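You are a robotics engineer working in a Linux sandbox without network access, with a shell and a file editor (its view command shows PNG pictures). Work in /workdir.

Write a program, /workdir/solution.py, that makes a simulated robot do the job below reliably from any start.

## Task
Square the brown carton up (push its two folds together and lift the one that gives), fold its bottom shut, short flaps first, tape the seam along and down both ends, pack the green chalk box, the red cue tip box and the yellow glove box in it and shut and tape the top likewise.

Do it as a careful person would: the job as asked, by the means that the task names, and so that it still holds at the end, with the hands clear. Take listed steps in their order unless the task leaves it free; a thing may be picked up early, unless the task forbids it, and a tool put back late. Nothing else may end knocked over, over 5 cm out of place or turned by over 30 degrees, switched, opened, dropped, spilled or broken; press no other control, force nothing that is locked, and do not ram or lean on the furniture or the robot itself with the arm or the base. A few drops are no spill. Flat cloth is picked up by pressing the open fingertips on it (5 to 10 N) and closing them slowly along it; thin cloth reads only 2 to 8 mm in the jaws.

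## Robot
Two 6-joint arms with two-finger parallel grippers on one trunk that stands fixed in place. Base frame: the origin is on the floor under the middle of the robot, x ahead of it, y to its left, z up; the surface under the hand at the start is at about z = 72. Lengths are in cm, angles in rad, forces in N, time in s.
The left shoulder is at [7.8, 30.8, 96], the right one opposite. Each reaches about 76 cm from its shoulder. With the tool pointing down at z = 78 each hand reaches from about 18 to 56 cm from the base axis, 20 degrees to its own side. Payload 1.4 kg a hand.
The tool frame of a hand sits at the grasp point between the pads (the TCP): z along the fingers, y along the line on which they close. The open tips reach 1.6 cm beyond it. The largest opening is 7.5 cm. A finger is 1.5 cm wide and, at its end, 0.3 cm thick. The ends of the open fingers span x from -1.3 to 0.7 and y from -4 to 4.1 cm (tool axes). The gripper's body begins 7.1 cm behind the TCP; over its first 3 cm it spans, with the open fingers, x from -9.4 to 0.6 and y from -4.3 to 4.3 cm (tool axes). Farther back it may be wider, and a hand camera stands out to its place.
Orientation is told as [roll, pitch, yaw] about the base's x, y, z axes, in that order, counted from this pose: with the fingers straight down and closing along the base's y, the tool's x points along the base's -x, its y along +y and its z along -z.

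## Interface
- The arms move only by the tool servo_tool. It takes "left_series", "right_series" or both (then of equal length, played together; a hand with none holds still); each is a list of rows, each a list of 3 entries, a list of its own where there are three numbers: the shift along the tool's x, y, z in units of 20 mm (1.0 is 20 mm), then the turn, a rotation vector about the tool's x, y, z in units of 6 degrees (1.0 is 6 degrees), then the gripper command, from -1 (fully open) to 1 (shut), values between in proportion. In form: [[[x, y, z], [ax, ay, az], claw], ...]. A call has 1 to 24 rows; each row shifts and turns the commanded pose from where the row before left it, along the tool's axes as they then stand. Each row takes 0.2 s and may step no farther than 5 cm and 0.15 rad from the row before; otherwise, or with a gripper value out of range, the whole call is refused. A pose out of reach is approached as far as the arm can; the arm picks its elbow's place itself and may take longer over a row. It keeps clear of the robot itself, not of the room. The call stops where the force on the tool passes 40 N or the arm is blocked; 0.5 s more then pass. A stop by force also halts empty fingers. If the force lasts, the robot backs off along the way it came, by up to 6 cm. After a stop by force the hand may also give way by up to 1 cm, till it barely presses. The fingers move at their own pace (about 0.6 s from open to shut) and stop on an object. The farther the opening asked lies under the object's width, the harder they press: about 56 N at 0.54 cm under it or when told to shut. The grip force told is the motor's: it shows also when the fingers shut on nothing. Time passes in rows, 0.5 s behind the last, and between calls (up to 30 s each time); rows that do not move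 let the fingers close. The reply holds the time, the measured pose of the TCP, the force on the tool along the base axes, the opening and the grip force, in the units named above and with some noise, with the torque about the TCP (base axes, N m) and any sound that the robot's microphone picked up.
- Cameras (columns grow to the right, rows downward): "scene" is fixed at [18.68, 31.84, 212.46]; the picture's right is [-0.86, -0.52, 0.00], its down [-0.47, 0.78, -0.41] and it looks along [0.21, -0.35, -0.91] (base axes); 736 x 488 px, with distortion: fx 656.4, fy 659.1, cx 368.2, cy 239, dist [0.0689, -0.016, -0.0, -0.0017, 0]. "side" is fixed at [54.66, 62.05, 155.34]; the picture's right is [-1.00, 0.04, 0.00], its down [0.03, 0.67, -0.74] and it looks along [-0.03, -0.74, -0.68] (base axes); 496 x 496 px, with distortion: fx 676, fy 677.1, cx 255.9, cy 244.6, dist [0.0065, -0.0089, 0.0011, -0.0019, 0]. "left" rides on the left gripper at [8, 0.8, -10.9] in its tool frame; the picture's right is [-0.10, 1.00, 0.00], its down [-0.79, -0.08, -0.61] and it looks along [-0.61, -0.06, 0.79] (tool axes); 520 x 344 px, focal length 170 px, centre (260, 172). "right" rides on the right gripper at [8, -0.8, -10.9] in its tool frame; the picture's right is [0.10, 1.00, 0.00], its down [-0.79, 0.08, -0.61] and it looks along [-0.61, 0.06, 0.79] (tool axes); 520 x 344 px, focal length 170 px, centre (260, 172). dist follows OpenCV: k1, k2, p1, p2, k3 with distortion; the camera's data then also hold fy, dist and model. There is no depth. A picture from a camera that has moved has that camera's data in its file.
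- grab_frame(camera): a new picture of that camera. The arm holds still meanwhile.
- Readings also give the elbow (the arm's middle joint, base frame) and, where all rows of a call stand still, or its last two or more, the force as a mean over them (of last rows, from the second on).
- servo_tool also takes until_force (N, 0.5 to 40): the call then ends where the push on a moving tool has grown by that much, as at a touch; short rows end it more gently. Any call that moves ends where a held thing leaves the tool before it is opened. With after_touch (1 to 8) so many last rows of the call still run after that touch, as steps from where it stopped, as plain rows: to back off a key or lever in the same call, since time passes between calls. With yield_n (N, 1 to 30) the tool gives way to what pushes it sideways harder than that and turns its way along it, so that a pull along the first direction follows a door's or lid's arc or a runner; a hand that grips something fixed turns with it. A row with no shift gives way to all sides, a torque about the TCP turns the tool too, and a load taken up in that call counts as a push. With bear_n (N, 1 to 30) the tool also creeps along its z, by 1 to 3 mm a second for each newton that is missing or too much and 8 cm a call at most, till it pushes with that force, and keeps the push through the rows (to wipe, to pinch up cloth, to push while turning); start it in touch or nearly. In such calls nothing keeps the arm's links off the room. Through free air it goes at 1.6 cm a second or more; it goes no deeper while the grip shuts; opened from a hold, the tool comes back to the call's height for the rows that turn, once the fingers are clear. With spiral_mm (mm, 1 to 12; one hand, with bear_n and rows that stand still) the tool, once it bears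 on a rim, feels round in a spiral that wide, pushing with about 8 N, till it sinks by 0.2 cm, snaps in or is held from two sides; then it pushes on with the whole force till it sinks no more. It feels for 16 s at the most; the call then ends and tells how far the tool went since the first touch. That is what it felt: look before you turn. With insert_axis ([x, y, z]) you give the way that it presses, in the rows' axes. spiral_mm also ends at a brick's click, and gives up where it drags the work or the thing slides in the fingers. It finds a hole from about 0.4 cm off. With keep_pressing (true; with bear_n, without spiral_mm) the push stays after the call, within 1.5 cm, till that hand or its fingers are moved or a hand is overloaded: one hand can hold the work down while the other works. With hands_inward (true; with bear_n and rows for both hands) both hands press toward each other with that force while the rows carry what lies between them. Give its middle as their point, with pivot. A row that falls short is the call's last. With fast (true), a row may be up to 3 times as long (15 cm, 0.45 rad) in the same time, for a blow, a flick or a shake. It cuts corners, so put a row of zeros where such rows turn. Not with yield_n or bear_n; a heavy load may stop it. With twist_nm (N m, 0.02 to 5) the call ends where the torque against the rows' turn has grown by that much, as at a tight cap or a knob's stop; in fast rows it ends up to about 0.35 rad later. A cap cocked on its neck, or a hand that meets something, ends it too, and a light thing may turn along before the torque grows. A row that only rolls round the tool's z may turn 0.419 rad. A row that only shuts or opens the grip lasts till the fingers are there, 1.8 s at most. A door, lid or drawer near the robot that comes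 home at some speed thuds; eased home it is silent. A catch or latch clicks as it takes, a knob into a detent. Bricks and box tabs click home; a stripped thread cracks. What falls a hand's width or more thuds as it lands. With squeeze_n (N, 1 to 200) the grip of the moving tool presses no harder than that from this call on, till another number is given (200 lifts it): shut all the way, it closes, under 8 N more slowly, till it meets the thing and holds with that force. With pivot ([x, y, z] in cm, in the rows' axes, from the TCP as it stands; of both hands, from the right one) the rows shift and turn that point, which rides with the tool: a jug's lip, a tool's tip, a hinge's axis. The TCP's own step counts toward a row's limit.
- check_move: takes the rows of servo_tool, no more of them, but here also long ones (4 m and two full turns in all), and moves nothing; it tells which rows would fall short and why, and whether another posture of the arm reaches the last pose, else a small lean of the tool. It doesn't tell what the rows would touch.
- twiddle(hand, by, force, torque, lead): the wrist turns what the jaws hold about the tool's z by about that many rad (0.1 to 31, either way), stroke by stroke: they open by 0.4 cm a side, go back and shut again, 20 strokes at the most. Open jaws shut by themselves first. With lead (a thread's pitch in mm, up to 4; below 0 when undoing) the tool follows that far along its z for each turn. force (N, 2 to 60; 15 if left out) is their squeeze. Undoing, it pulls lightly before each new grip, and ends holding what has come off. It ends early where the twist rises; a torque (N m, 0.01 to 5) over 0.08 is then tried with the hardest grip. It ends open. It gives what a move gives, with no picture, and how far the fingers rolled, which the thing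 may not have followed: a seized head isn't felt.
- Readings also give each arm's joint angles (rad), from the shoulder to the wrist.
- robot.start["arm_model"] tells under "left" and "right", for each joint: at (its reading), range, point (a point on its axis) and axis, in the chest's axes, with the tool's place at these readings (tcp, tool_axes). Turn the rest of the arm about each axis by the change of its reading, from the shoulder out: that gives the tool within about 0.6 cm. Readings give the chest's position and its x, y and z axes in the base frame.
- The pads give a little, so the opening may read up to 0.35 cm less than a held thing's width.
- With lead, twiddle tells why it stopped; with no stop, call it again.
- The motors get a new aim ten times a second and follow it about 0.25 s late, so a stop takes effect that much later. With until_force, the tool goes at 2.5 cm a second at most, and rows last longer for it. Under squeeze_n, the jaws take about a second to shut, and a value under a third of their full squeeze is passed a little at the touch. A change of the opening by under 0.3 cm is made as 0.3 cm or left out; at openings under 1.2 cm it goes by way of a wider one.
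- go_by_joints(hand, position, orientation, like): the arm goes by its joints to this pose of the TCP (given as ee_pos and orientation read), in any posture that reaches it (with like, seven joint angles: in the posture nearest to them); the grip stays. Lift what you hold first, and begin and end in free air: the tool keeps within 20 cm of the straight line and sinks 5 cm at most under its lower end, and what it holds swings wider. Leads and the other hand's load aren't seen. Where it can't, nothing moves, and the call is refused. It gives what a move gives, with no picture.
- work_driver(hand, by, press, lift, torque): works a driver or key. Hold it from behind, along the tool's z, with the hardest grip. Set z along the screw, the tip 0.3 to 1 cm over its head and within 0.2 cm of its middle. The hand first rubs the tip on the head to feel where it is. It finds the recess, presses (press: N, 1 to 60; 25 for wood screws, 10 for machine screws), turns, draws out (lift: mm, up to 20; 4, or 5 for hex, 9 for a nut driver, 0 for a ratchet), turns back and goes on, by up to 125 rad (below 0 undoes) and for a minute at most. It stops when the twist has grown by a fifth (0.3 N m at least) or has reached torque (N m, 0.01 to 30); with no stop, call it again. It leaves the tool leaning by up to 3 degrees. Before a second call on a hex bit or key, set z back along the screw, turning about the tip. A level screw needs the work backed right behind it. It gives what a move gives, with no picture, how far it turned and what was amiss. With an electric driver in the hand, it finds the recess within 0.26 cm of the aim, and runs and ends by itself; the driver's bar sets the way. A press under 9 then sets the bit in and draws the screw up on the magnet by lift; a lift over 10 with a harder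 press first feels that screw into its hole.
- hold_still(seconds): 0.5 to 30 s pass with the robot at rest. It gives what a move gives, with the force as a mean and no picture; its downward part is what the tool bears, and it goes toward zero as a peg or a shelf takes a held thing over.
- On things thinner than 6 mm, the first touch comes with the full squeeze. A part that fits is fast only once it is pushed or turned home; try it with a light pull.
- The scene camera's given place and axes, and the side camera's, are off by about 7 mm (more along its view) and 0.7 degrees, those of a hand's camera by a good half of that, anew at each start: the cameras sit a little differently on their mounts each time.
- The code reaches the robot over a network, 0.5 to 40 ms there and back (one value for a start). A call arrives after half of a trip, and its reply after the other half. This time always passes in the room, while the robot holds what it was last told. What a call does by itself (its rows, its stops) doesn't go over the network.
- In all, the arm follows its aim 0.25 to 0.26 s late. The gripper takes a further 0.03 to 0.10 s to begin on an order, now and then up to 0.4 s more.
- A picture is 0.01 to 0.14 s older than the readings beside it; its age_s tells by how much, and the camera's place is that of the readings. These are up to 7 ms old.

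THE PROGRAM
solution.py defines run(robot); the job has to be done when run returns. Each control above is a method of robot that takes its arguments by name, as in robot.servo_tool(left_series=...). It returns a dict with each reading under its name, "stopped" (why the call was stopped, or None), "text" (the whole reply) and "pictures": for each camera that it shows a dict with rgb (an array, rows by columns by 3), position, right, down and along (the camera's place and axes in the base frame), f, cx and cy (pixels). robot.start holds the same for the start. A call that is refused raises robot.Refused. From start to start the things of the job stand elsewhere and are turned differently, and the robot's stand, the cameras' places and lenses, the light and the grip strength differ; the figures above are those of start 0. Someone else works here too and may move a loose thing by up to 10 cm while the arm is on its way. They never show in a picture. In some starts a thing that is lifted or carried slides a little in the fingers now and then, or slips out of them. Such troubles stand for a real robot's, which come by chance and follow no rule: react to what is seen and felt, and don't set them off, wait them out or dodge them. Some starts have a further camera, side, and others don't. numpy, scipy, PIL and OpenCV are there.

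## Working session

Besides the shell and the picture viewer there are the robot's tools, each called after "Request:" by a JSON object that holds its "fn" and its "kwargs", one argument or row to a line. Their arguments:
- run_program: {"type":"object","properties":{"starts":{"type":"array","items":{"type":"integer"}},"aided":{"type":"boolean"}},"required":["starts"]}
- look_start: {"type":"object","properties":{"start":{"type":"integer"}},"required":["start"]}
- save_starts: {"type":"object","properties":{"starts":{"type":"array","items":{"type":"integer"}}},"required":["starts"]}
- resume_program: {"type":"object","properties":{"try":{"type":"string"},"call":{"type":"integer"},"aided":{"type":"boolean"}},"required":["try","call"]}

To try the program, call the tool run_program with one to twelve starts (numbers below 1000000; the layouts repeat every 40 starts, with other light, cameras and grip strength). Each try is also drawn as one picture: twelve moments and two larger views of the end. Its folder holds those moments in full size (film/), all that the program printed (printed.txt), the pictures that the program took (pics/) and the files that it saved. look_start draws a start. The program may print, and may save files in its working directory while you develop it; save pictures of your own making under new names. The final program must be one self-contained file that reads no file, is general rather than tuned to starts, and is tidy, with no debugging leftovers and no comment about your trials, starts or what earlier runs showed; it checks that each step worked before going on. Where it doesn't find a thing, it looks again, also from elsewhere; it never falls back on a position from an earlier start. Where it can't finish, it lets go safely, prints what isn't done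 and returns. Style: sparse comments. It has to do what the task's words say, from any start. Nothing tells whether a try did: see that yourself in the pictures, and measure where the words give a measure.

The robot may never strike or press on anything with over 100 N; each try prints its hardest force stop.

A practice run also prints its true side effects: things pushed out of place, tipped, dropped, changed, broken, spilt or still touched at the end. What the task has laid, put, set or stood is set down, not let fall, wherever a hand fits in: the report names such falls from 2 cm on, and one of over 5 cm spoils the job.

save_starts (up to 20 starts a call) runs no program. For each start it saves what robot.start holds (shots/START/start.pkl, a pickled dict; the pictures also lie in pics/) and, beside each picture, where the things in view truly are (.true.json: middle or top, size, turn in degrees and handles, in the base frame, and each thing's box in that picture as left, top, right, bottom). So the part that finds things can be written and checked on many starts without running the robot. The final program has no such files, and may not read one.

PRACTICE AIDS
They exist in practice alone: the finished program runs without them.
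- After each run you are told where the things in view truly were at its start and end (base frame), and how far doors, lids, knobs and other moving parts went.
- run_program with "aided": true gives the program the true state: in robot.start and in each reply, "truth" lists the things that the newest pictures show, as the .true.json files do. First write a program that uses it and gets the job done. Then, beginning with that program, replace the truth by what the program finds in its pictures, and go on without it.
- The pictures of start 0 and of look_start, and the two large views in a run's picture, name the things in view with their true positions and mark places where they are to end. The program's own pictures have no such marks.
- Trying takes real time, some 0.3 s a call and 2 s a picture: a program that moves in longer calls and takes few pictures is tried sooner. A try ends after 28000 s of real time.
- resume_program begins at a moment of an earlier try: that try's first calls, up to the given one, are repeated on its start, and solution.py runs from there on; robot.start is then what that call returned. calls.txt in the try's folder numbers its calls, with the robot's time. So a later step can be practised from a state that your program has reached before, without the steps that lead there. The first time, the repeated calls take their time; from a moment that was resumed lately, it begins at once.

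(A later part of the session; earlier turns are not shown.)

```bash
cd /workdir; cat dev/steps.py; cat dev/plan.py; cat dev/lay2.py; cat dev/acc.py
```

```text
from plan import *
S={'left':1,'right':-1}
def rect(b):
    m,u,v=standing(b); u=u*np.sign(u[1]+.3*-u[0]); return m,u,np.cross(u,Z)
def shorts(b,m,u,v,top,hold=10):
    C=cone(leans=(15,25,35,45),rolls=16); rad=lambda a:np.interp(a,[0,90,140],[6.3,5.3,6])
    An=(0,45,90,135); cl=[carton(m,u,v,top,(a,a)) for a in An]
    best=pair(*[rate(h,[flaptip(m,g*u,10.9,top-.4,a,rad(a),1.2) for a in An],C,cl,skip=0) for h,g in S.items()]); print('shorts',best[2:])
    RR=dict(left=best[0],right=best[1])
    def arc(h,a,F=0,gap=.2):
        g=S[h]; R=RR[h]; nn=g*u*np.cos(a*D)+Z*np.sin(a*D)
        return [tip(flaptip(m,g*u,10.9,top-.4,a,rad(a),gap),R,-nn),R,0,-F*nn]
    for h in ('right','left'): p=arc(h,0,gap=4); travel(b,h,p[0],p[1],carton(m,u,v,top),0)
    b.go(**{h:arc(h,0,gap=1) for h in S})
    for A_ in ((0,10,20,30),(45,60,75,90),(105,120,135)):
        b.path(**{h:[arc(h,a,F=min(a/10,3.5)) for a in A_] for h in S},step=.6); b.snap(f'at{A_[-1]}')
        if abs(b.truth['brown carton back wall']['now']-90)>22: return False
    b.show(); b.last.update(b.r.hold_still(seconds=hold))
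    b.path(**{h:[arc(h,a) for a in range(120,59,-15)]+[arc(h,60,gap=4)] for h in S},step=1); b.snap('rest'); return True
def longs(b,m,u,v,top,hold=10):
    C=cone(leans=(15,25,35,45,55),rolls=16); rad=lambda a:np.interp(a,[0,90],[6.3,5])
    An=(0,45,90); cl=[carton(m,u,v,top,(85,85),(a,a)) for a in An]
    best=max((pair(*[rate(h,[flaptip(m,k*g*v,7.4,top,a,rad(a),1.2) for a in An],C,cl,skip=0) for h,g in S.items()])+(k,) for k in (1,-1)),key=lambda x:x[2]); print('longs',best[2:])
    RR=dict(left=best[0],right=best[1]); k=best[4]
    def arc(h,a,F=0,gap=.2):
        d=k*S[h]*v; R=RR[h]; nn=d*np.cos(a*D)+Z*np.sin(a*D)
        return [tip(flaptip(m,d,7.4,top,a,rad(a),gap),R,-nn),R,0,-F*nn]
    cloud=carton(m,u,v,top,(80,80))
    for h in S: p,R=b.goal(h); b.go(**{h:[p-4*R[:,2]+3*Z]})
    for h in ('right','left'): p=arc(h,0,gap=4); travel(b,h,p[0],p[1],cloud,0)
    b.go(**{h:arc(h,0,gap=1) for h in S})
    for A_ in ((0,10,20,30),(45,60),(75,90)):
        b.path(**{h:[arc(h,a,F=min(a/7,7)) for a in A_] for h in S},step=.6); b.snap(f'at{A_[-1]}')
    b.show(); b.last.update(b.r.hold_still(seconds=hold)); b.snap('held')
    b.path(**{h:[arc(h,a) for a in range(80,19,-15)]+[arc(h,20,gap=3)] for h in S},step=1); b.snap('rest'); return True
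def tube(M,e,t,n):
    """open carton: long axis e, tube axis t"""
    return np.vstack([sheet(M+g*11*e,12.55*t,7.5*n,1.5) for g in(1,-1)]+[sheet(M+g*7.5*n,12.55*t,11*e,1.5) for g in(1,-1)])
def still(b,c,tol=1):
    d=np.linalg.norm((A(b.truth['brown carton']['centre'])-c)[:2]); assert d<tol,d
OTHER={'left':'right','right':'left'}
def pinches(d): return A([frame(-Z*np.cos(l*D)+np.cross(d,Z)*np.sin(l*D),y=g*d) for l in range(-60,61,10) for g in (1,-1)])
def fold(b,h,m,d,out,z,amax,cloud,pinch,peak,hold=6,stay=False):
    """cloud(a): the carton with this flap at angle a"""
    o=OTHER[h]; C=cone(leans=(0,10,20,30,40,50),rolls=16); rad=lambda a:np.interp(a,[0,90,140],[6,5,5.5])
    An=(0,0,45,90,amax); cl=[cloud(a) for a in An]
    me=rate(h,[flaptip(m,d,out,z,a,rad(a),g) for a,g in zip(An,(3.5,1.2,1.2,1.2,1.2))],C,cl)
    at=m-d*(out if pinch else out+.3)+Z*(z+3.7 if pinch else z-1.5)
    you=rate(o,[at]*5,pinches(d),cl,w=4,back=A([8,0,0,0,0])) if pinch else rate(o,[at-4*d]+[at-d]*4,cone(leans=(15,30,45,60,75)),cl)
    R,Ro,sc,info=pair(me,you); print('fold',h,'%.1f'%sc,*info,R[:,2],Ro[:,2])
    def arc(a,F=0,gap=.2):
        nn=d*np.cos(a*D)+Z*np.sin(a*D); return [tip(flaptip(m,d,out,z,a,rad(a),gap),R,-nn),R,0,-F*nn]
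    p=tip(at,Ro,None if pinch else d); pre=p-8*Ro[:,2] if pinch else p-4*d
    for k,w,op in [(o,[pre,Ro],4 if pinch else 0),(h,arc(0,gap=3.5)[:2],0)][::1 if apart(body(o,pre,Ro)[2],body(h,*b.goal(h))[2])>3 else -1]:
        travel(b,k,*w,cloud(0),op)
    b.go(**{o:[p,Ro],h:arc(0,gap=1.5)},step=1.2)
    if pinch: b.go(**{o:[None,None,0]},n=6,squeeze_n=30)
    b.snap('set'); p0=b.pose(o)[0]; m0=m
    for a in (0,10,20,30,45,60,75,90,105,120,135):
        if a>amax: break
        F=peak*np.interp(a,[0,15,60,90],[0,1,.8,.7])
        b.go(**{h:arc(a,F),o:[None,None,None,d*F*max(np.cos(a*D),0)*(a<50)]},step=.6)
        s=(b.pose(o)[0]-p0)@d; m=m0+d*min(s,0 if not pinch else 9)
        if a in (10,20,30,60,90,135): b.snap(f'{a} s={s:.1f} e={np.round(b.pose(h)[0]-b.goal(h)[0],1)} F={b.last[h+"_force"]}')
    b.last.update(b.r.hold_still(seconds=hold))
    if stay: b.go(**{o:[pre,None,None,0*Z]}); return
    back=max(amax-70,15); b.path(**{h:[arc(a) for a in range(amax-15,back-1,-15)]+[arc(back,gap=3)]},step=1)
    if pinch: b.go(**{o:[None,None,4]},n=4,squeeze_n=200)
    b.go(**{o:[pre]}); b.snap('rest')

def straddles(v):
    out=[]
    for psi in range(-40,41,10):
        y=rz(psi*D)@v
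        out+=[frame(-Z*np.cos(l*D)+np.cross(y,Z)*np.sin(l*D),y=g*y) for l in range(-50,51,10) for g in (1,-1)]
    return A(out)
def holdshut(b,m,u,v,top,at,F=14):
    """left hand takes the +v flap down and lands its other finger on the -v flap"""
    An=(25,45,90); C=straddles(v); pt=lambda a,g: flaptip(m+at*u,v,7.4,top,a,5.4,g)-2*v
    Cs,sc,B,info=rate('left',[pt(a,g) for a,g in zip(An,(4,1.2,1.2))],C,[carton(m,u,v,top,(90,90),(a,90)) for a in An],w=4.5,keep=200)
    d=apart(B,body('right',*b.goal('right'))[2]).min(1); i=np.argmax(np.minimum(sc,d)+.1*info[:,0]+Cs[:,2,2]*-.3); R=Cs[i]; print('hold',sc[i],d[i],info[i],R[:,2],R[:,1])
    w=3.6/abs(R[:,1]@v)
    def arc(a,F=0,g=.2): nn=v*np.cos(a*D)+Z*np.sin(a*D); return [tip(pt(a,g),R,-Z),R,w,-F*nn]
    travel(b,'left',*arc(25,g=4)[:2],carton(m,u,v,top,(80,80),(35,90)),w)
    b.path(left=[arc(a,F=np.interp(a,[35,90],[0,6])) for a in (25,40,55,70,80,90)],step=.7); b.snap('down')
    b.go(left=arc(90,F)); p,Rr=b.goal('right'); b.go(right=[p+Z,None,None,0*Z]); b.go(right=[p+3*Z-4*Rr[:,2]]); b.snap('held'); b.show()

def score(h,P,R,clouds,ws,keep=60):
    """P: candidates x stages x 3"""
    R=np.broadcast_to(R if R.ndim==4 else R[:,None],P.shape+(3,))
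    m,pl,B=body(h,P,R); s=np.minimum(m*10,pl).min(1); i=np.argsort(-s)[:600]; i=i[s[i]>min(0,s.max()-1)]
    g=np.min([gap(P[i,k],R[i,k],c,w) for k,(c,w) in enumerate(zip(clouds,ws))],0)
    t=np.minimum(np.minimum(s[i],3*g),3); j=np.argsort(-t)[:keep]
    return i[j],t[j],B[i[j]],np.c_[m.min(1)[i],pl.min(1)[i],g][j]
def endpose(m,d,z,R,off,a=None,w=6.,gap=.2,out=11.1):
    """inner finger pushes the flap at angle a; a=None: pinch"""
    y=R[...,1]*np.sign(R[...,1]@d)[...,None]; side=np.cross(d,Z)*A(off)[...,None]; T=R@[-.1,0,1.6]
    if a is None: return m+d*(out+.2)+Z*(z+4.5)+side-T
    if a<=90: return flaptip(m,d,out,z,a,np.interp(a,[0,90],[6,4.6]),gap+.4)+side+y*(w/2+.3*np.cos(a*D))-T
    return m+d*(out+.4+gap)+Z*(z-3.5)+side-y*w/2+Z*y[...,2:]*w-T
def shortflaps(b,m,u,top,first='left',hold=6):
    z=top-.4; v=np.cross(u,Z); best={}; C={}
    for h,g in S.items():
        d=g*u; s=np.cross(d,Z)
        K=[(rm(-s*l*D)@rm(d*t*D)@frame(-Z,y=k*d),o,l+12*abs(o),rm(d*t*D)@frame(-Z,y=k*d)) for t in range(-40,41,5) for l in (0,8,16) for k in (1,-1) for o in (-3,-2,-1,0,1,2,3)]
        R,off,cost,Rp=C[h]=[A(x) for x in zip(*K)]
        P=np.stack([endpose(m,d,z,Rp,0*off)-5*Rp[:,:,2],endpose(m,d,z,R,off,0,gap=2),endpose(m,d,z,R,off,45,gap=1),endpose(m,d,z,R,off,90,gap=.5),endpose(m,d,z,R,off,150,2.6)],1)
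        longs=np.vstack([flap(m,k*v,u,11,7.4,top,0) for k in (1,-1)])
        i,t,B,info=score(h,P,np.stack([Rp if h!=first else R]+[R]*4,1),[longs]*5,[4,6,6,6,6],keep=400); t=t-.02*cost[i]; j=np.argsort(-t)[:60]; best[h]=(i[j],t[j],B[j],info[j])
    L,Rr=best['left'],best['right']
    dd=np.min([apart(L[2][:,None,i],Rr[2][None,:,j]) for i,j in ((3,0),(4,0),(4,3),(4,4),(0,3),(0,4),(3,4))],0)
    s=np.minimum(dd,3)+L[1][:,None]+Rr[1][None]; i,j=np.unravel_index(s.argmax(),s.shape)
    pick={'left':L[0][i],'right':Rr[0][j]}; RR={h:C[h][0][pick[h]] for h in S}; off={h:C[h][1][pick[h]] for h in S}
    print('shorts',L[3][i],Rr[3][j],'apart %.1f'%dd[i,j],off,*[RR[h][:,2] for h in S])
    def at(h,a=None,w=6.,gap=.2,F=0,up=0):
        d=S[h]*u; nn=0*Z if a is None else d*np.cos(a*D)+Z*np.sin(a*D)
        R=C[h][3][pick[h]] if a is None else RR[h]
        return [endpose(m,d,z,R,0 if a is None else off[h],a,w,gap)+up*Z,R,w,-F*nn]
    def push(h):
        o=OTHER[h]; b.go(**{h:at(h,0,gap=1)},step=1.2)
        for As in ((0,10,20,30),(45,60,75,90)):
            F=lambda a:5*np.interp(a,[0,15,60,90],[0,1,.8,.7])
            b.path(**{h:[at(h,a,F=F(a)) for a in As],o:[[None,None,None,S[h]*u*F(a)*np.cos(a*D)] for a in As]},step=.6); b.snap(f'{As[-1]}')
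            assert abs(b.truth['brown carton back wall']['now']-90)<12
        b.go(**{h:at(h,125,5.6,gap=.7,F=2)},step=.6); b.go(**{h:at(h,150,2.6,gap=0)},n=6); b.snap('clamp'); b.show(hands=[h])
    h,o=first,OTHER[first]; cloud=carton(m,u,v,top); p=at(o,w=4)
    travel(b,o,p[0]-5*p[1][:,2],p[1],cloud,4); travel(b,h,*at(h,0,gap=3)[:2],cloud,6)
    b.go(**{o:p},step=1.2); b.go(**{o:[None,None,0]},n=6,squeeze_n=30); b.snap('set')
    push(h)
    b.go(**{o:[None,None,4]},n=4,squeeze_n=200); b.go(**{o:[p[0]-5*p[1][:,2]]}); q=at(o,0,gap=3); b.go(**{o:[q[0]-3*q[1][:,2],q[1],6]}); b.go(**{o:q})
    push(o); b.last.update(b.r.hold_still(seconds=hold))
    b.go(**{k:at(k,125,5.6,gap=.7) for k in S},n=4); b.path(**{k:[at(k,90),at(k,90,up=4)] for k in S},step=1); b.snap('rest')

HOLD=(A([-5.3,-1.7,-0.9]),np.diag([1.,-1,-1]))
GUN=A([[14.15,-5.05,0,3.5],[3,.9,0,6.3],[9,-2,0,4],[-14,-1.7,0,2.5],[-9,-1.7,0,2.5]]); GUNT=np.c_[(GUN[:,:3]-HOLD[0])@HOLD[1],GUN[:,3]]
def guncloud(at,u,al):
    G=gunframe(u,al); a=np.linspace(0,2*np.pi,24)[:,None]
    P=np.vstack([c+r*(np.cos(a)*[1,0,0]+np.sin(a)*[0,1,0])+[0,0,z] for c,r in ((A([3,.9,0]),5.4),(A([14.15,-4.2,0]),2.2),(A([10,-3,0]),3)) for z in (-3,0,3)]+[sheet(A([-9,-1.7,0]),A([6.5,0,0]),A([0,1.,0]))])
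    return at+(P-ROLLER)@G.T
def closed(m,u,v,top,a=90): return carton(m,u,v,top,(90,90),(a,a))
def fetch(b,cloud):
    g,G=gunpose(b); roll=g+G@[3,.9,0]; roll[2]=77.4
    def at(p,yaw): R=rz(yaw*D)@DOWN; return [tip(A(p,float),R),R]
    travel(b,'right',*at(roll+4*Z,75),cloud,6.)
    b.go(right=at(roll+.3*Z,75),step=.6); b.go(right=at(roll,75)+[None,-8*Z],step=.5)
    b.go(right=at(roll+A([5,-18,0]),30),step=1)
    b.go(right=[b.pose('right')[0]+4*Z,b.pose('right')[1],None,0*Z]); b.snap(cams=('scene','right')); gunsay(b)
    g,G=gunpose(b); b.hold=HOLD; p=g+G@HOLD[0]; R=G@HOLD[1]
    b.goq(right=[p+9*Z,R,4.5]); b.go(right=[p+1.0*Z],step=1.5); b.go(right=[p],step=.5)
    b.go(right=[None,None,0],n=6); b.load['right']=(4.6,A([6.5,-1.4,0]))
    b.go(right=[p+6*Z],step=1); b.go(right=[p+[6,0,22]]); b.snap(cams=('scene',)); guninhand(b)
def leftspot(b,at,C,cloud,guns,u,w):
    cl=np.vstack([cloud]+[guncloud(p,u,al) for p,al in guns]); RB=A([body('right',*gunhand(HOLD,p,u,al))[2] for p,al in guns])
    C=C[body('left',at-4.5*Z-C@[-.1,0,1.6],C)[1]>1.5]
    Cs,sc,B,info=rate('left',[at+1.2*Z,at+5*Z],C,[cl,cl],w=w,keep=400)
    d=apart(B[:,:,None],RB).min((1,2)); GS=np.vstack([place(*gunhand(HOLD,p,u,al),GUNT[:,:3]) for p,al in guns]); e=(np.linalg.norm(B[:,:,9:,None]-GS,axis=-1)-RAD[9:,None]-np.tile(GUN[:,3],len(guns))).min((1,2,3)); d=np.minimum(d,e+2); i=np.argmax(np.minimum(sc,d-3)+.05*d+.1*info[:,0]-.3*Cs[:,2,2]); print('spot %.1f apart %.1f'%(sc[i],d[i]),info[i],Cs[i][:,2],Cs[i][:,1]); return Cs[i]
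def look(b,h,at,along,cloud,dist=20,name='look'):
    C=cone(unit(along),leans=(0,10,20,30),rolls=16); P=at-C@(A([8,0,-10.9])+dist*A([-.15,0,.99]))
    m,pl,B=body(h,P,C); o=OTHER[h]; s=np.minimum(np.minimum(m*10,pl),np.minimum(apart(B,body(o,*b.goal(o))[2])-2,gap(P,C,cloud)-1))
    i=np.argmax(np.minimum(s,2)+5*C[:,:,2]@unit(along)); print('look %.1f'%s[i],C[i][:,2]); travel(b,h,P[i],C[i],cloud); b.snap(name,(h,))
def tent(b):
    o=b.truth['carton leaflet']; e=rz(o['yaw']*D)@[1,0,0]; t=np.cross(Z,e); c=A(o['centre'])
    return sheet(c-4.82*t,21*e,13.25*Z+4.82*t,2)
def boxpose(b,n): o=b.truth[n]; return A(o['centre']),rz(o['yaw']*D)@[1,0,0],o['size']
def slide(b,h,p0,p1,cloud,w=0,F=9):
    C=cone(leans=(0,15,30,40,50,60),rolls=16); Rs=np.repeat(C[:,None],3,1); P=A([p0+4*Z,p0,p1])-Rs@[-.1,0,1.6]
    m,pl,B=body(h,P,Rs); pl=np.minimum(pl,(cKDTree(cloud).query(B)[0]-RAD).min(-1)); s=np.minimum(np.minimum(m*10,pl),np.minimum((B[...,2:,2]-RAD[2:]-72).min(-1),2)).min(1)-C[:,2,2]; i=s.argmax(); R=C[i]
    P=[tip(p,R,-Z) for p in (p0+4*Z,p0,p1)]; print('slide',s[i],R[:,2],R[:,0]); travel(b,h,P[0],R,cloud,w)
    b.go(**{h:[P[1]+.7*Z]},step=1.2); b.go(**{h:[P[1],None,None,-F*Z]},step=.4); d=unit(p1-p0); b.go(**{h:[None,None,None,-F*Z+.7*F*d]}); b.go(**{h:[P[2]]},step=1); b.show(hands=[h]); b.go(**{h:[P[2]+.5*Z,None,None,0*Z]}); b.go(**{h:[P[2]+5*Z]})
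def pack(b,h,name,m,u,v,spot,cross,cloud):
    c,a,size=boxpose(b,name); up=size[2]/2-.2; best=None
    for k in (1,-1):
      for g in (1,-1):
        for l in (0,10,20,30):
            Rg=frame(-Z,x=k*a); off=2.9 if cross else 0; Pg=c+up*Z+off*k*a
            Rp=frame(-Z,x=g*v) if cross else frame(-Z+.17*np.sign(spot[0])*v,x=g*u)
            Pp=m+spot[0]*v+Z*(spot[1]+size[2]/2+up+(.5 if cross else .9))+(3.3*g*v if cross else 0)
            d=unit((m-[6,30*S[h],0])*[1,1,0]); Rh=rm(np.cross(d,Z)*l*D)@Rp
            Ph=Pp-Rp[:,2]*(95-Pp[2]); Pm=Pp-Rp[:,2]*(84.5-Pp[2])
            mg,pl,B=body(h,A([Pg,Pg+6*Z,Ph,Pm,Pp]),A([Rg,Rg,Rh,Rp,Rp])); s=min(mg.min()*10,pl.min(),2)-.01*l
            if best is None or s>best[0]: best=(s,Pg,Rg,Ph,Rh,Pm,Pp,Rp,mg)
    s,Pg,Rg,Ph,Rh,Pm,Pp,Rp,mg=best; print('pack',s,mg)
    travel(b,h,Pg+6*Z,Rg,cloud,7.5); b.go(**{h:[Pg]},step=1.2); b.go(**{h:[None,None,0]},n=7,squeeze_n=15); w=b.last[h+'_opening']; b.go(**{h:[Pg+6*Z]}); b.show(hands=[h])
    travel(b,h,Ph,Rh,cloud,extra=A([[x-(2.9 if cross else 0),0,1.5,3.] for x in (-3.5,0,3.5)])); b.go(**{h:[Pm,Rp]},step=1.2); b.go(**{h:[Pp]},step=.8); b.show(hands=[h]); b.snap('in',('side',h))
    b.go(**{h:[None,None,w+.9]},n=4,squeeze_n=200); b.go(**{h:[Pm]},step=1.5); b.go(**{h:[Ph,Rh]}); b.snap('out',(h,)); o=b.truth[name]; print(name,np.round([(A(o['centre'])-m)@k for k in (u,v,Z)],1),o['yaw'],o['tilt'])
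def shift(b,m,u,m1,u1,top,cloud):
    dy=np.arctan2(np.cross(u,u1)[2],u@u1); v=np.cross(u,Z); best=None; ks=np.linspace(0,1,5)
    for h in S:
        for d,out in ((u,11.1),(-u,11.1),(v,7.5),(-v,7.5)):
            for R in pinches(d):
                p=d*out+Z*(top+4.3)-R@[-.1,0,1.6]; Rs=A([R]+[rz(dy*k)@R for k in ks]+[rz(dy)@R]); P=A([m+(m1-m)*k+rz(dy*k)@p for k in (0,*ks,1)]); P[[0,-1]]-=5*Rs[[0,-1],:,2]
                mg,pl,B=body(h,P,Rs); s=min(mg.min()*10,pl.min(),3*gap(P[1],R,carton(m,u,v,top)[::2],4,0)+9,3)+R[2,2]*-1
                if best is None or s>best[0]: best=(s,h,P,Rs)
    s,h,P,Rs=best; print('shift',h,s,Rs[0][:,2]); travel(b,h,P[0],Rs[0],cloud,4.5); b.go(**{h:[P[1]]},step=1.2); b.go(**{h:[None,None,0]},n=6,squeeze_n=25)
    b.path(**{h:[[p,R] for p,R in zip(P[2:-1],Rs[2:-1])]},step=1,turn=.06); b.go(**{h:[None,None,4.5]},n=4,squeeze_n=200); b.go(**{h:[P[-1]]}); b.snap('shifted'); return h
from arm import *
def iks(h,P,R):
    """vectorised: joints, margin (rad), elbow, wrist, W"""
    g=SG[h]; base=A([6,-30*g,96.]); W=P-R@[4.4,0,16.63]-base
    a=np.arctan2(W[...,1],W[...,0]); c,s=np.cos(a),np.sin(a); N=R@AHEAD.T
    n0=c[...,None]*N[...,0,:]+s[...,None]*N[...,1,:]; n1=c[...,None]*N[...,1,:]-s[...,None]*N[...,0,:]
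    yaw=np.arcsin(np.clip(n1[...,0],-1,1)); phi=np.arctan2(-N[...,2,0],n0[...,0]); roll=np.arctan2(-n1[...,2],n1[...,1])
    phi=np.where(phi<-2,phi+2*np.pi,phi)
    r=np.hypot(W[...,0],W[...,1])-2-7.4*np.cos(phi); z=W[...,2]+7.4*np.sin(phi); d=np.hypot(r,z)
    e=np.arccos(np.clip((d*d-26.4**2-FORE**2)/(2*26.4*FORE),-1,1))
    q2=np.arctan2(r,z)-np.arctan2(FORE*np.sin(e),26.4+FORE*np.cos(e))
    Q=np.stack([g*a,q2,e+BEND,phi-q2-e-BEND+np.pi/2,np.pi/2-g*yaw,g*roll],-1)
    m=np.minimum(np.minimum(Q-LO,HI-Q).min(-1),(26.4+FORE-d)/8)
    at=lambda r,z: base+np.stack([c*(r+2),s*(r+2),z],-1)
    return Q,m,at(26.4*np.sin(q2),26.4*np.cos(q2)),at(r,z),W+base
TP=A([[0,0,0,1.2],[-1.5,0,-3.5,2.5],[-2,2,-8,2.6],[-2,-2,-8,2.6],[-7,2,-8,2.6],[-7,-2,-8,2.6],[-4.4,0,-12.5,3.2],[8,0,-10.9,2.6],[4,0,-10,2.6]])
FOREARM=A([[0,0,0,5.5],[3.5,0,3.5,4.6],[10,0,5.5,4.6],[15,0,6.5,4],[19.5,0,7,4],[24.5,0,6,5.5]]); WRIST=A([[3.7,0,4.4,3.9],[7.7,0,6.8,3.7],[7,0,-.3,3.4]])
RAD=np.r_[TP[:,3],FOREARM[:,3],WRIST[:,3],4,4]
def place(P,R,pts): return P[...,None,:]+np.swapaxes(R@A(pts,float).T,-1,-2)
def spin(k,a):
    c,s=np.cos(a),np.sin(a); M=np.zeros(np.shape(a)+(3,3)); i,j=(k+1)%3,(k+2)%3
    M[...,k,k]=1; M[...,i,i]=M[...,j,j]=c; M[...,j,i]=s; M[...,i,j]=-s; return M
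def balls(h,Q,extra=np.zeros((0,4))):
    g=SG[h]; q=np.moveaxis(Q,-1,0); B=spin(2,g*q[0]); f=q[1]+q[2]-np.pi/2; U=B@spin(1,q[1]); F=B@spin(1,f); M=B@spin(1,f+q[3])
    el=A([6,-30*g,96.])+B@[2,0,0]+U@[0,0,26.4]; wr=el+F@[24.5,0,6]; W=wr+M@[7.4,0,0]
    R=M@spin(2,-g*(q[4]-np.pi/2))@spin(0,g*q[5])@AHEAD; P=W+R@[4.4,0,16.63]
    X=place(P,R,extra[:,:3]); S=np.concatenate([place(P,R,[[-3.9,0,-5.8],[8.6,0,-13.8]]),np.stack([W,wr],-2),X],-2)
    d=np.stack([S[...,0]-12.7,abs(S[...,1])-39.7,abs(S[...,2]-83.65)-1.65],-1)
    pl=(np.linalg.norm(np.maximum(d,0),axis=-1)+np.minimum(d.max(-1),0)-np.r_[10.3,4.9,6.5,5,extra[:,3]]).min(-1)
    return pl,np.concatenate([place(P,R,TP[:,:3]),place(el,F,FOREARM[:,:3]),place(wr,M,WRIST[:,:3]),place(el,U,[[0,0,-8],[0,0,-15]]),X],-2)
def body(h,P,R):
    Q,m=iks(h,P,R)[:2]; return (m,*balls(h,Q))
def apart(a,b): return (np.linalg.norm(a[...,:,None,:]-b[...,None,:,:],axis=-1)-RAD[:,None]-RAD).min((-1,-2))
def gap(P,R,cloud,w=0,skip=0.):
    """distance from the hand to the nearest point; the last `skip` cm of the fingers don't count"""
    L=((cloud-P[...,None,:])@R).astype(np.float32); x,y,z=L[...,0],abs(L[...,1]),L[...,2]; mx=np.maximum
    side=mx(x-.6,mx(np.minimum((z-x-2.5)*.707,(z-.408*x+.164)*.926),-9.4-x))
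    fing=mx(mx(side,mx(z-1.6+skip,-7.1-z)),mx(w/2-y if w>1 else -9,y-w/2-.3-(1.6-z)*.125))
    box=mx(mx(abs(x+4.4)-5,y-4.3),abs(z+8.6)-1.5)
    mot=mx(np.hypot(x+4.4,y)-3.3,abs(z+15)-5)
    cam=mx(mx(abs(x-8)-1.6,y-2.2),abs(z+11.2)-1.6); stalk=mx(mx(abs(x-4)-4,y-1.2),abs(z+11.2)-.7)
    return np.minimum(np.minimum(np.minimum(fing,box),np.minimum(mot,cam)),stalk).min(-1)
def sheet(c,a,b,s=1.3):
    """points on the rectangle c +-a +-b"""
    i,j=[np.linspace(-1,1,int(2*np.linalg.norm(k)/s)+2) for k in (a,b)]
    return (c+i[:,None,None]*a+j[None,:,None]*b).reshape(-1,3)
def cone(axis=-Z,leans=(0,15,30,45,60),rolls=12):
    F=frame(axis,x=[1,.01,.02]); out=[]
    for l in leans:
        n=max(1,int(round(24*np.sin(l*D))))
        for k in range(n):
            T=F@rz(k/n*2*np.pi)@ry(l*D)@rz(-k/n*2*np.pi); out+=[T@rz(j/rolls*2*np.pi) for j in range(rolls)]
    return A(out)
def soft(x,cap): return np.minimum(x,cap)+.02*x
def rate(h,tips,C,clouds,w=0,skip=0,keep=80,back=0):
    tips=A(tips); R=np.repeat(C[:,None],len(tips),1); P=tips-R@[-.1,0,1.6]-R[...,2]*(back*np.ones(len(tips)))[:,None]
    m,pl,B=body(h,P,R); s=np.minimum(m*10,pl).min(1); i=np.argsort(-s)[:400]; i=i[s[i]>min(0,s.max()-1)]
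    g=np.min([gap(P[i,k],R[i,k],c,w,skip) for k,c in enumerate(clouds)],0)
    t=np.minimum(s[i],3*g); j=np.argsort(-t)[:keep]
    return C[i[j]],t[j],B[i[j]],np.c_[m.min(1)[i],pl.min(1)[i],g][j]
def pair(L,Rr):
    d=apart(L[2][:,None],Rr[2][None]).min(-1); s=np.minimum(d,np.minimum(L[1][:,None],Rr[1][None]))+.05*(L[1][:,None]+Rr[1][None])
    i,j=np.unravel_index(s.argmax(),s.shape)
    return L[0][i],Rr[0][j],s[i,j],(L[3][i],Rr[3][j],d[i,j])
def flap(m,d,a,half,out,z,ang):
    """points of a flap whose hinge lies `out` along d"""
    k=Z*np.cos(ang*D)-d*np.sin(ang*D); return sheet(m+out*d+z*Z+3.75*k,half*a,3.75*k)
def carton(m,u,v,top,sh=(0,0),lg=(0,0)):
    P=[flap(m,g*u,v,7,10.9,top-.4,a) for g,a in zip((1,-1),sh)]+[flap(m,g*v,u,10.7,7.4,top,a) for g,a in zip((1,-1),lg)]
    P+=[sheet(m+g*11*u+(top-2.5)*Z,7.5*v,2.5*Z,2) for g in(1,-1)]+[sheet(m+g*7.5*v+(top-2.5)*Z,11*u,2.5*Z,2) for g in(1,-1)]
    return np.vstack(P)
def flaptip(m,d,out,z,a,r,gap=.5):
    return m+out*d+z*Z+r*(Z*np.cos(a*D)-d*np.sin(a*D))+gap*(d*np.cos(a*D)+Z*np.sin(a*D))
from scipy.spatial import cKDTree
def fks(h,Q):
    g=SG[h]; q=np.moveaxis(Q,-1,0); B=spin(2,g*q[0]); f=q[1]+q[2]-np.pi/2
    el=A([6,-30*g,96.])+B@[2,0,0]+B@spin(1,q[1])@[0,0,26.4]; wr=el+B@spin(1,f)@[24.5,0,6]
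    M=B@spin(1,f+q[3]); W=wr+M@[7.4,0,0]; R=M@spin(2,-g*(q[4]-np.pi/2))@spin(0,g*q[5])@AHEAD
    return W+R@[4.4,0,16.63],R,el,wr,W
def room(h,Q,tree,other,extra=np.zeros((0,4))):
    pl,E=balls(h,Q,extra); r=np.r_[RAD,extra[:,3]]
    ob=(np.minimum(tree.query(E,distance_upper_bound=12)[0],E[...,2]-72)-r).min(-1)
    oa=(np.linalg.norm(E[...,:,None,:]-other,axis=-1)-r[:,None]-RAD).min((-1,-2))
    return np.minimum(np.minimum(pl,oa),ob)
def travel(b,h,p,R,cloud,opening=None,extra=np.zeros((0,4)),want=3.):
    o='left' if h=='right' else 'right'; other=body(o,*b.goal(o))[2]; tree=cKDTree(cloud); rng=np.random.default_rng(0)
    q0=b.qd[h]; q1,mg=b.ik(h,p,R)
    if mg<0: raise ValueError((h,p,q1))
    u=np.linspace(0,1,10)[:,None]; W=A([1.5,1.5,1.2,.8,.8,.4])
    def edge(a,c):
        Q=a[...,None,:]*(1-u)+c[...,None,:]*u
        cap=np.minimum(want,np.minimum(c0+4*np.linalg.norm((Q-q0)*W,axis=-1),c1+4*np.linalg.norm((Q-q1)*W,axis=-1)))
        return np.linalg.norm((a-c)*W,axis=-1)+3*np.maximum(cap-room(h,Q,tree,other,extra),0).max(-1)
    c0,c1=[room(h,q,tree,other,extra)-.3 for q in (q0,q1)]; n=120
    def near(q):
        P,Rq=fk(h,q); d=rng.normal(size=(n,3))*5+[0,0,4]-Rq[:,2]*rng.uniform(0,8,(n,1))
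        V=iks(h,P+d,np.repeat(Rq[None],n,0))[0]; V+=(q1+q0-2*q)*rng.uniform(0,.5,(n,1))*(rng.random((n,1))<.4); V[0]=q
        return np.clip(V,LO+.05,HI-.05)
    Va,Vb=near(q0),near(q1); ea,eb=edge(q0,Va),edge(Vb,q1)
    i=np.r_[0,np.argsort(ea+.7*np.linalg.norm((Va-q1)*W,axis=-1)-.35*np.minimum(room(h,Va,tree,other,extra),7))[:15]]
    j=np.r_[0,np.argsort(eb+.7*np.linalg.norm((Vb-q0)*W,axis=-1)-.35*np.minimum(room(h,Vb,tree,other,extra),7))[:15]]
    u=np.linspace(0,1,24)[:,None]; T=ea[i][:,None]+eb[j]+edge(Va[i][:,None],Vb[j][None]); k,l=np.unravel_index(T.argmin(),T.shape)
    way=[q0,Va[i[k]],Vb[j[l]],q1]; Q=np.vstack([a*(1-u)+c*u for a,c in zip(way,way[1:])])
    print('travel',h,'room %.1f (ends %.1f %.1f)'%(room(h,Q,tree,other,extra).min(),c0,c1))
    return b.path(**{h:[[fk(h,q)[0]+b.bias[h],fk(h,q)[1],opening,0*Z] for q in way[1:]]},joint=True,step=3.2,turn=.075)
import sys; sys.path.insert(0,'/workdir/dev')
from util import *
a,b=int(sys.argv[1]),int(sys.argv[2]); ims=[]
for s in range(a,b):
    st,T=load(s); im=topdown(st['pictures']['scene'],73,0,80,-65,35,s=2.5).copy(); px=lambda p:(int((35-p[1])*2.5),int((80-p[0])*2.5))
    def rect(c,yaw,w,h,col):
        e=np.array([np.cos(np.radians(yaw)),np.sin(np.radians(yaw))]); t=np.array([-e[1],e[0]]); cv2.polylines(im,[np.array([px(np.array(c[:2])+i*w/2*e+j*h/2*t) for i,j in((1,1),(1,-1),(-1,-1),(-1,1))])],1,col,1)
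    c,e,t=flat(T); rect(c+7.5*e,np.degrees(np.arctan2(e[1],e[0])),37,25.2,(255,255,255))
    for n,o in T.items():
        if n.endswith(' box'): rect(o['centre'],o['yaw'],*o['size'][:2],{'g':(0,255,0),'r':(255,0,0),'y':(255,255,0)}[n[0]])
        if 'leaflet' in n or 'gun' in n: rect(o['centre'],o['yaw'],*o['size'][:2],(255,0,255))
    for y in (30,-30): cv2.circle(im,px([6,y]),int(50*2.5),(0,255,255),1)
    cv2.putText(im,str(s),(3,15),0,.6,(255,255,255),2); ims.append(im)
cv2.imwrite('/workdir/v/a.jpg',np.vstack([np.hstack(ims[i:i+8]) for i in range(0,len(ims),8)])[...,::-1],[1,88])
import sys; sys.path.insert(0,'/workdir/dev')
from seetest import *
for s in (0,3,13,22,31):
    D,a,e,S,P=sights(s,('tour','low','raw')); T=D['truth']; L=leaflet(P); c,ee,t=util.flat(T); mid=c+7.5*ee
    def err(f,c,y,per=180): return '%s'%(np.r_[f.x[:2]-c[:2],wrap(f.x[2]-y,per),f.x[3:]]).round(1)
    f=fit([S[10],S[21],S[22]],lambda x:{'brown':posed(x,FLAT)},[*mid[:2],bearing(ee)],[1,1,3],L); print(s,'flat',err(f,mid,bearing(ee)),end=' ')
    for nm,K in (('left',S[:11]),('right',S[11:22]),('scene',S[22:])):
        g=fit(K,lambda x:{'brown':posed(x,FLAT)+x[:,3,None,None,None]*Z},[*f.x,0],[.5,.5,1,.5],L); print(nm,err(g,mid,bearing(ee)),end=' ')
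    print('\n   low-flat',*[k.view.camera[0]+'%s'%(g.x[:2]-f.x[:2]).round(1) for k in S[23:] for g in [fit([k],lambda x:{'brown':posed(x,FLAT)},f.x,[.5,.5,1],L)]])
    print('   boxes',*[err(fit([S[10],S[21],S[22]],lambda x:{n:posed(x,faces(size[2]/2*Z,size))},[*o['centre'][:2],o['yaw']],[1,1,9],L),o['centre'],o['yaw']) for n,size in BOXES.items() for o in [[v for k,v in T.items() if k.startswith(n) and k.endswith('box')][0]]])
```

View /workdir/start0/pics/000_scene.png

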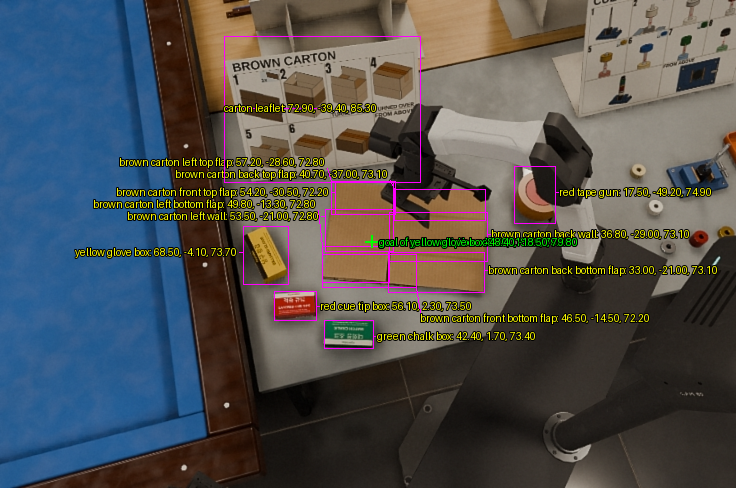

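```bash
cd /workdir; python3 dev/lay2.py 0 40; for r in 017 030 032 044; do echo "== $r"; awk '/^def run/,0' runs/${r}_start2/solution.py | cut -c1-260; done
```

```text
== 017
def run(robot):
    b=Bot(robot)
    c=A([49.1,-1.1,72.]); e=rz(-135*D)@[1,0,0]; t=np.cross(Z,e)
    RL=frame(-Z+0.6*e+0.7*t,x=-t+.15*e); RR=frame(-Z-0.15*e,x=-t)
    far=c-11*e+.4*Z; near=c+26.2*e+.5*Z
    b.goq(left=(tip(far-2*e+2*Z,RL),RL,0),right=(tip(near+2*e+2*Z,RR),RR,0))
    b.touch(up=.3); 
    b.go(left=[b.goal('left')[0]+1.8*e-.1*Z],right=[tip(near,RR)],step=.5);  print(b.low('left'),b.low('right'))
    b.go(left=[None,None,None,5*e-3*Z],right=[None,None,None,-5*e]); b.show('at');print(b.low('left'),b.low('right')); b.snap(cams=('side','right','left'))
    b.mark()
    b.go(left=[None,None,None,21*e-3*Z],right=[None,None,None,-21*e]); b.show('at'); b.snap()
    p=b.goal('right')[0]
    for a in (1,2,3,4,6):
        b.go(right=[p+a*Z],step=.7); b.show(a); b.snap()
        if b.truth['brown carton left wall']['now']>8 or b.last['stopped']: break
    b.mark()
== 030
def run(robot):
    b=Bot(robot)
    c=A([49.5,-1.0,72.]); e=rz(-135*D)@[1,0,0]; t=np.cross(Z,e)
    B=c+11*e+.4*Z; R=frame(-Z-0.15*e,x=-t)
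    def arc(a): return [tip(B+15*(e*np.cos(a*D)+Z*np.sin(a*D))+.3*e-1.8*Z,R),R]
    def wall(a,F):
        d=e*np.cos(a*D)+Z*np.sin(a*D); n=e*np.sin(a*D)-Z*np.cos(a*D)
        return [tip(B+13*d+.5*n,R),R,None,-F*n]
    def lw(): return b.truth['brown carton left wall']['now']
    b.path(right=[arc(x)+[None,0*e] for x in range(80,29,-10)],left=[[None,None,None,0*e]],step=1.5); b.snap('rest')
    RL=frame(-Z+t,x=e); P=c+1*e-11.2*t+.4*Z
    p=b.goal('left')[0]
    b.path(left=[[p-2*e+1*Z],[p-4*e-10*t+6*Z],[tip(P-6*t+5*Z,RL),RL],[tip(P+.8*Z,RL)]])
    b.go(left=[tip(P,RL),RL,None,-10*Z],step=.5); b.show('hold',['left']); b.snap(cams=('side','left'))
    b.path(right=[arc(x)+[None,-3*e] for x in range(40,81,10)],step=1.5); b.mark()
    for top in (120,135,150):
        b.path(right=[wall(x,3) for x in range(90,top+1,5)],step=1.5); b.show(top); b.snap(f'at{top}')
        b.path(right=[wall(x,0) for x in range(top-5,74,-5)]+[arc(65),arc(55)][:2 if top==120 else 1],step=1.5); b.snap('rest')
    b.mark()
== 032
def run(robot):
    b=Bot(robot)
    c=A([49.7,-1.1,72.]); e=rz(-135*D)@[1,0,0]; t=np.cross(Z,e)
    p=b.goal('left')[0]
    b.path(left=[[p+1*Z,None,None,0*Z],[p-5*t+4*Z],[A([34,22,98]),DOWN]],right=[[b.goal('right')[0]+6*Z+2*e]])
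    M=c+7.7*Z; R=frame(t-Z,x=t+Z); P=c+10.8*e-9.6*t+7*Z
    b.go(right=[b.goal('right')[0]+4*Z]); b.goq(right=[P-8*R[:,2]+10*Z,R,5]); b.path(right=[[P-8*R[:,2]],[P]]); b.show('pinch',['right']); b.snap(cams=('side','right'))
    b.go(right=[None,None,0],n=7,squeeze_n=25); b.show('shut',['right']); b.snap(cams=('side','right'))
    def hand(m,a,yaw): Q=rz(yaw*D)@rm(e*a*D); return [m+Q@(P-M),Q@R]
    print(rm(e*-90*D)@t)
    M1=A([43,-7,84.6])
    W=[hand(M+3*Z,0,0),hand(M+7*Z+2*e,-22,0),hand(M+10*Z+4*e,-45,-10),hand(M1+6*Z,-68,-30),hand(M1+5*Z,-90,-60),hand(M1+1*Z,-90,-60)]
    for w in W:
        b.go(right=w,step=1.5); print(b.ik('right',*w)[1]); b.snap()
    b.go(right=hand(M1-.2*Z,-90,-60),step=.5); b.show('down',['right']); b.snap()
    b.go(right=[None,None,3],n=4,squeeze_n=200); p,R=b.goal('right'); b.go(right=[p-7*R[:,2]]); b.snap(cams=('side','right','scene'))
    print(b.truth['brown carton'],b.truth['brown carton inside'])
    b.mark()
== 044
def run(robot):
    b=Bot(robot)
    c=A([49.7,-1.1,72.]); e=rz(-135*D)@[1,0,0]; t=np.cross(Z,e)
    B=c+11*e+.4*Z; R=frame(-Z-0.15*e,x=-t)
    def wall(a,F):
        d=e*np.cos(a*D)+Z*np.sin(a*D); n=e*np.sin(a*D)-Z*np.cos(a*D)
        return [tip(B+13*d+.5*n,R),R,None,-F*n]
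    b.path(right=[wall(x,3) for x in range(80,136,5)],step=1.5); robot.hold_still(seconds=6)
    b.path(right=[wall(x,0) for x in range(130,74,-5)],step=1.5); b.snap('rest')
    p=b.goal('left')[0]
    b.path(left=[[p+1*Z,None,None,0*Z],[p-5*t+4*Z],[A([34,26,98]),DOWN]],right=[[b.goal('right')[0]+6*Z+2*e]])
    M=c+7.7*Z; R=frame(t-Z,x=t+Z); P=c+10.8*e-9.6*t+7*Z
    travel(b,'right',P-8*R[:,2],R,tube(M,e,t,Z),5); b.go(right=[P]); b.snap(); still(b,c)
    b.go(right=[None,None,0],n=7,squeeze_n=25); b.snap(); b.mark('pinched')
    def hand(m,a,yaw=0,up=0): Q=rz(yaw*D)@rm(-e*a*D); return [m*[1,1,0]+Z*(72+12.55*np.sin(a*D)+7.7*np.cos(a*D)+up)+Q@(P-M),Q@R]
    M1=A([41,-7,0]); mix=lambda k: M+(M1-M)*k
    b.path(right=[hand(mix(a/120),a,-max(a-40,0)*1.1,max(a-78,0)/8) for a in range(10,91,10)],step=1.2,turn=.06); b.snap()
    t1=rz(-80*D)@t; b.path(right=[hand(M1+2*t1,90,-80,1.5)],step=1.5); b.go(right=hand(M1+2*t1,90,-80,0),step=.5); b.snap('down')
    for k in (0,-2,-4): b.go(right=hand(M1+k*t1,90,-80,0),step=.5); b.snap('drag')
    b.go(right=[None,None,3],n=4,squeeze_n=200); p,R=b.goal('right'); b.path(right=[[p-7*R[:,2]],[p-7*R[:,2]+4*Z]]); b.snap(); b.mark('stood'); assert b.truth['brown carton']['tilt']>88
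    if not shorts(b,*rect(b),17.7): return
    b.mark('shorts')
    longs(b,*rect(b),17.7); b.mark('longs')
```

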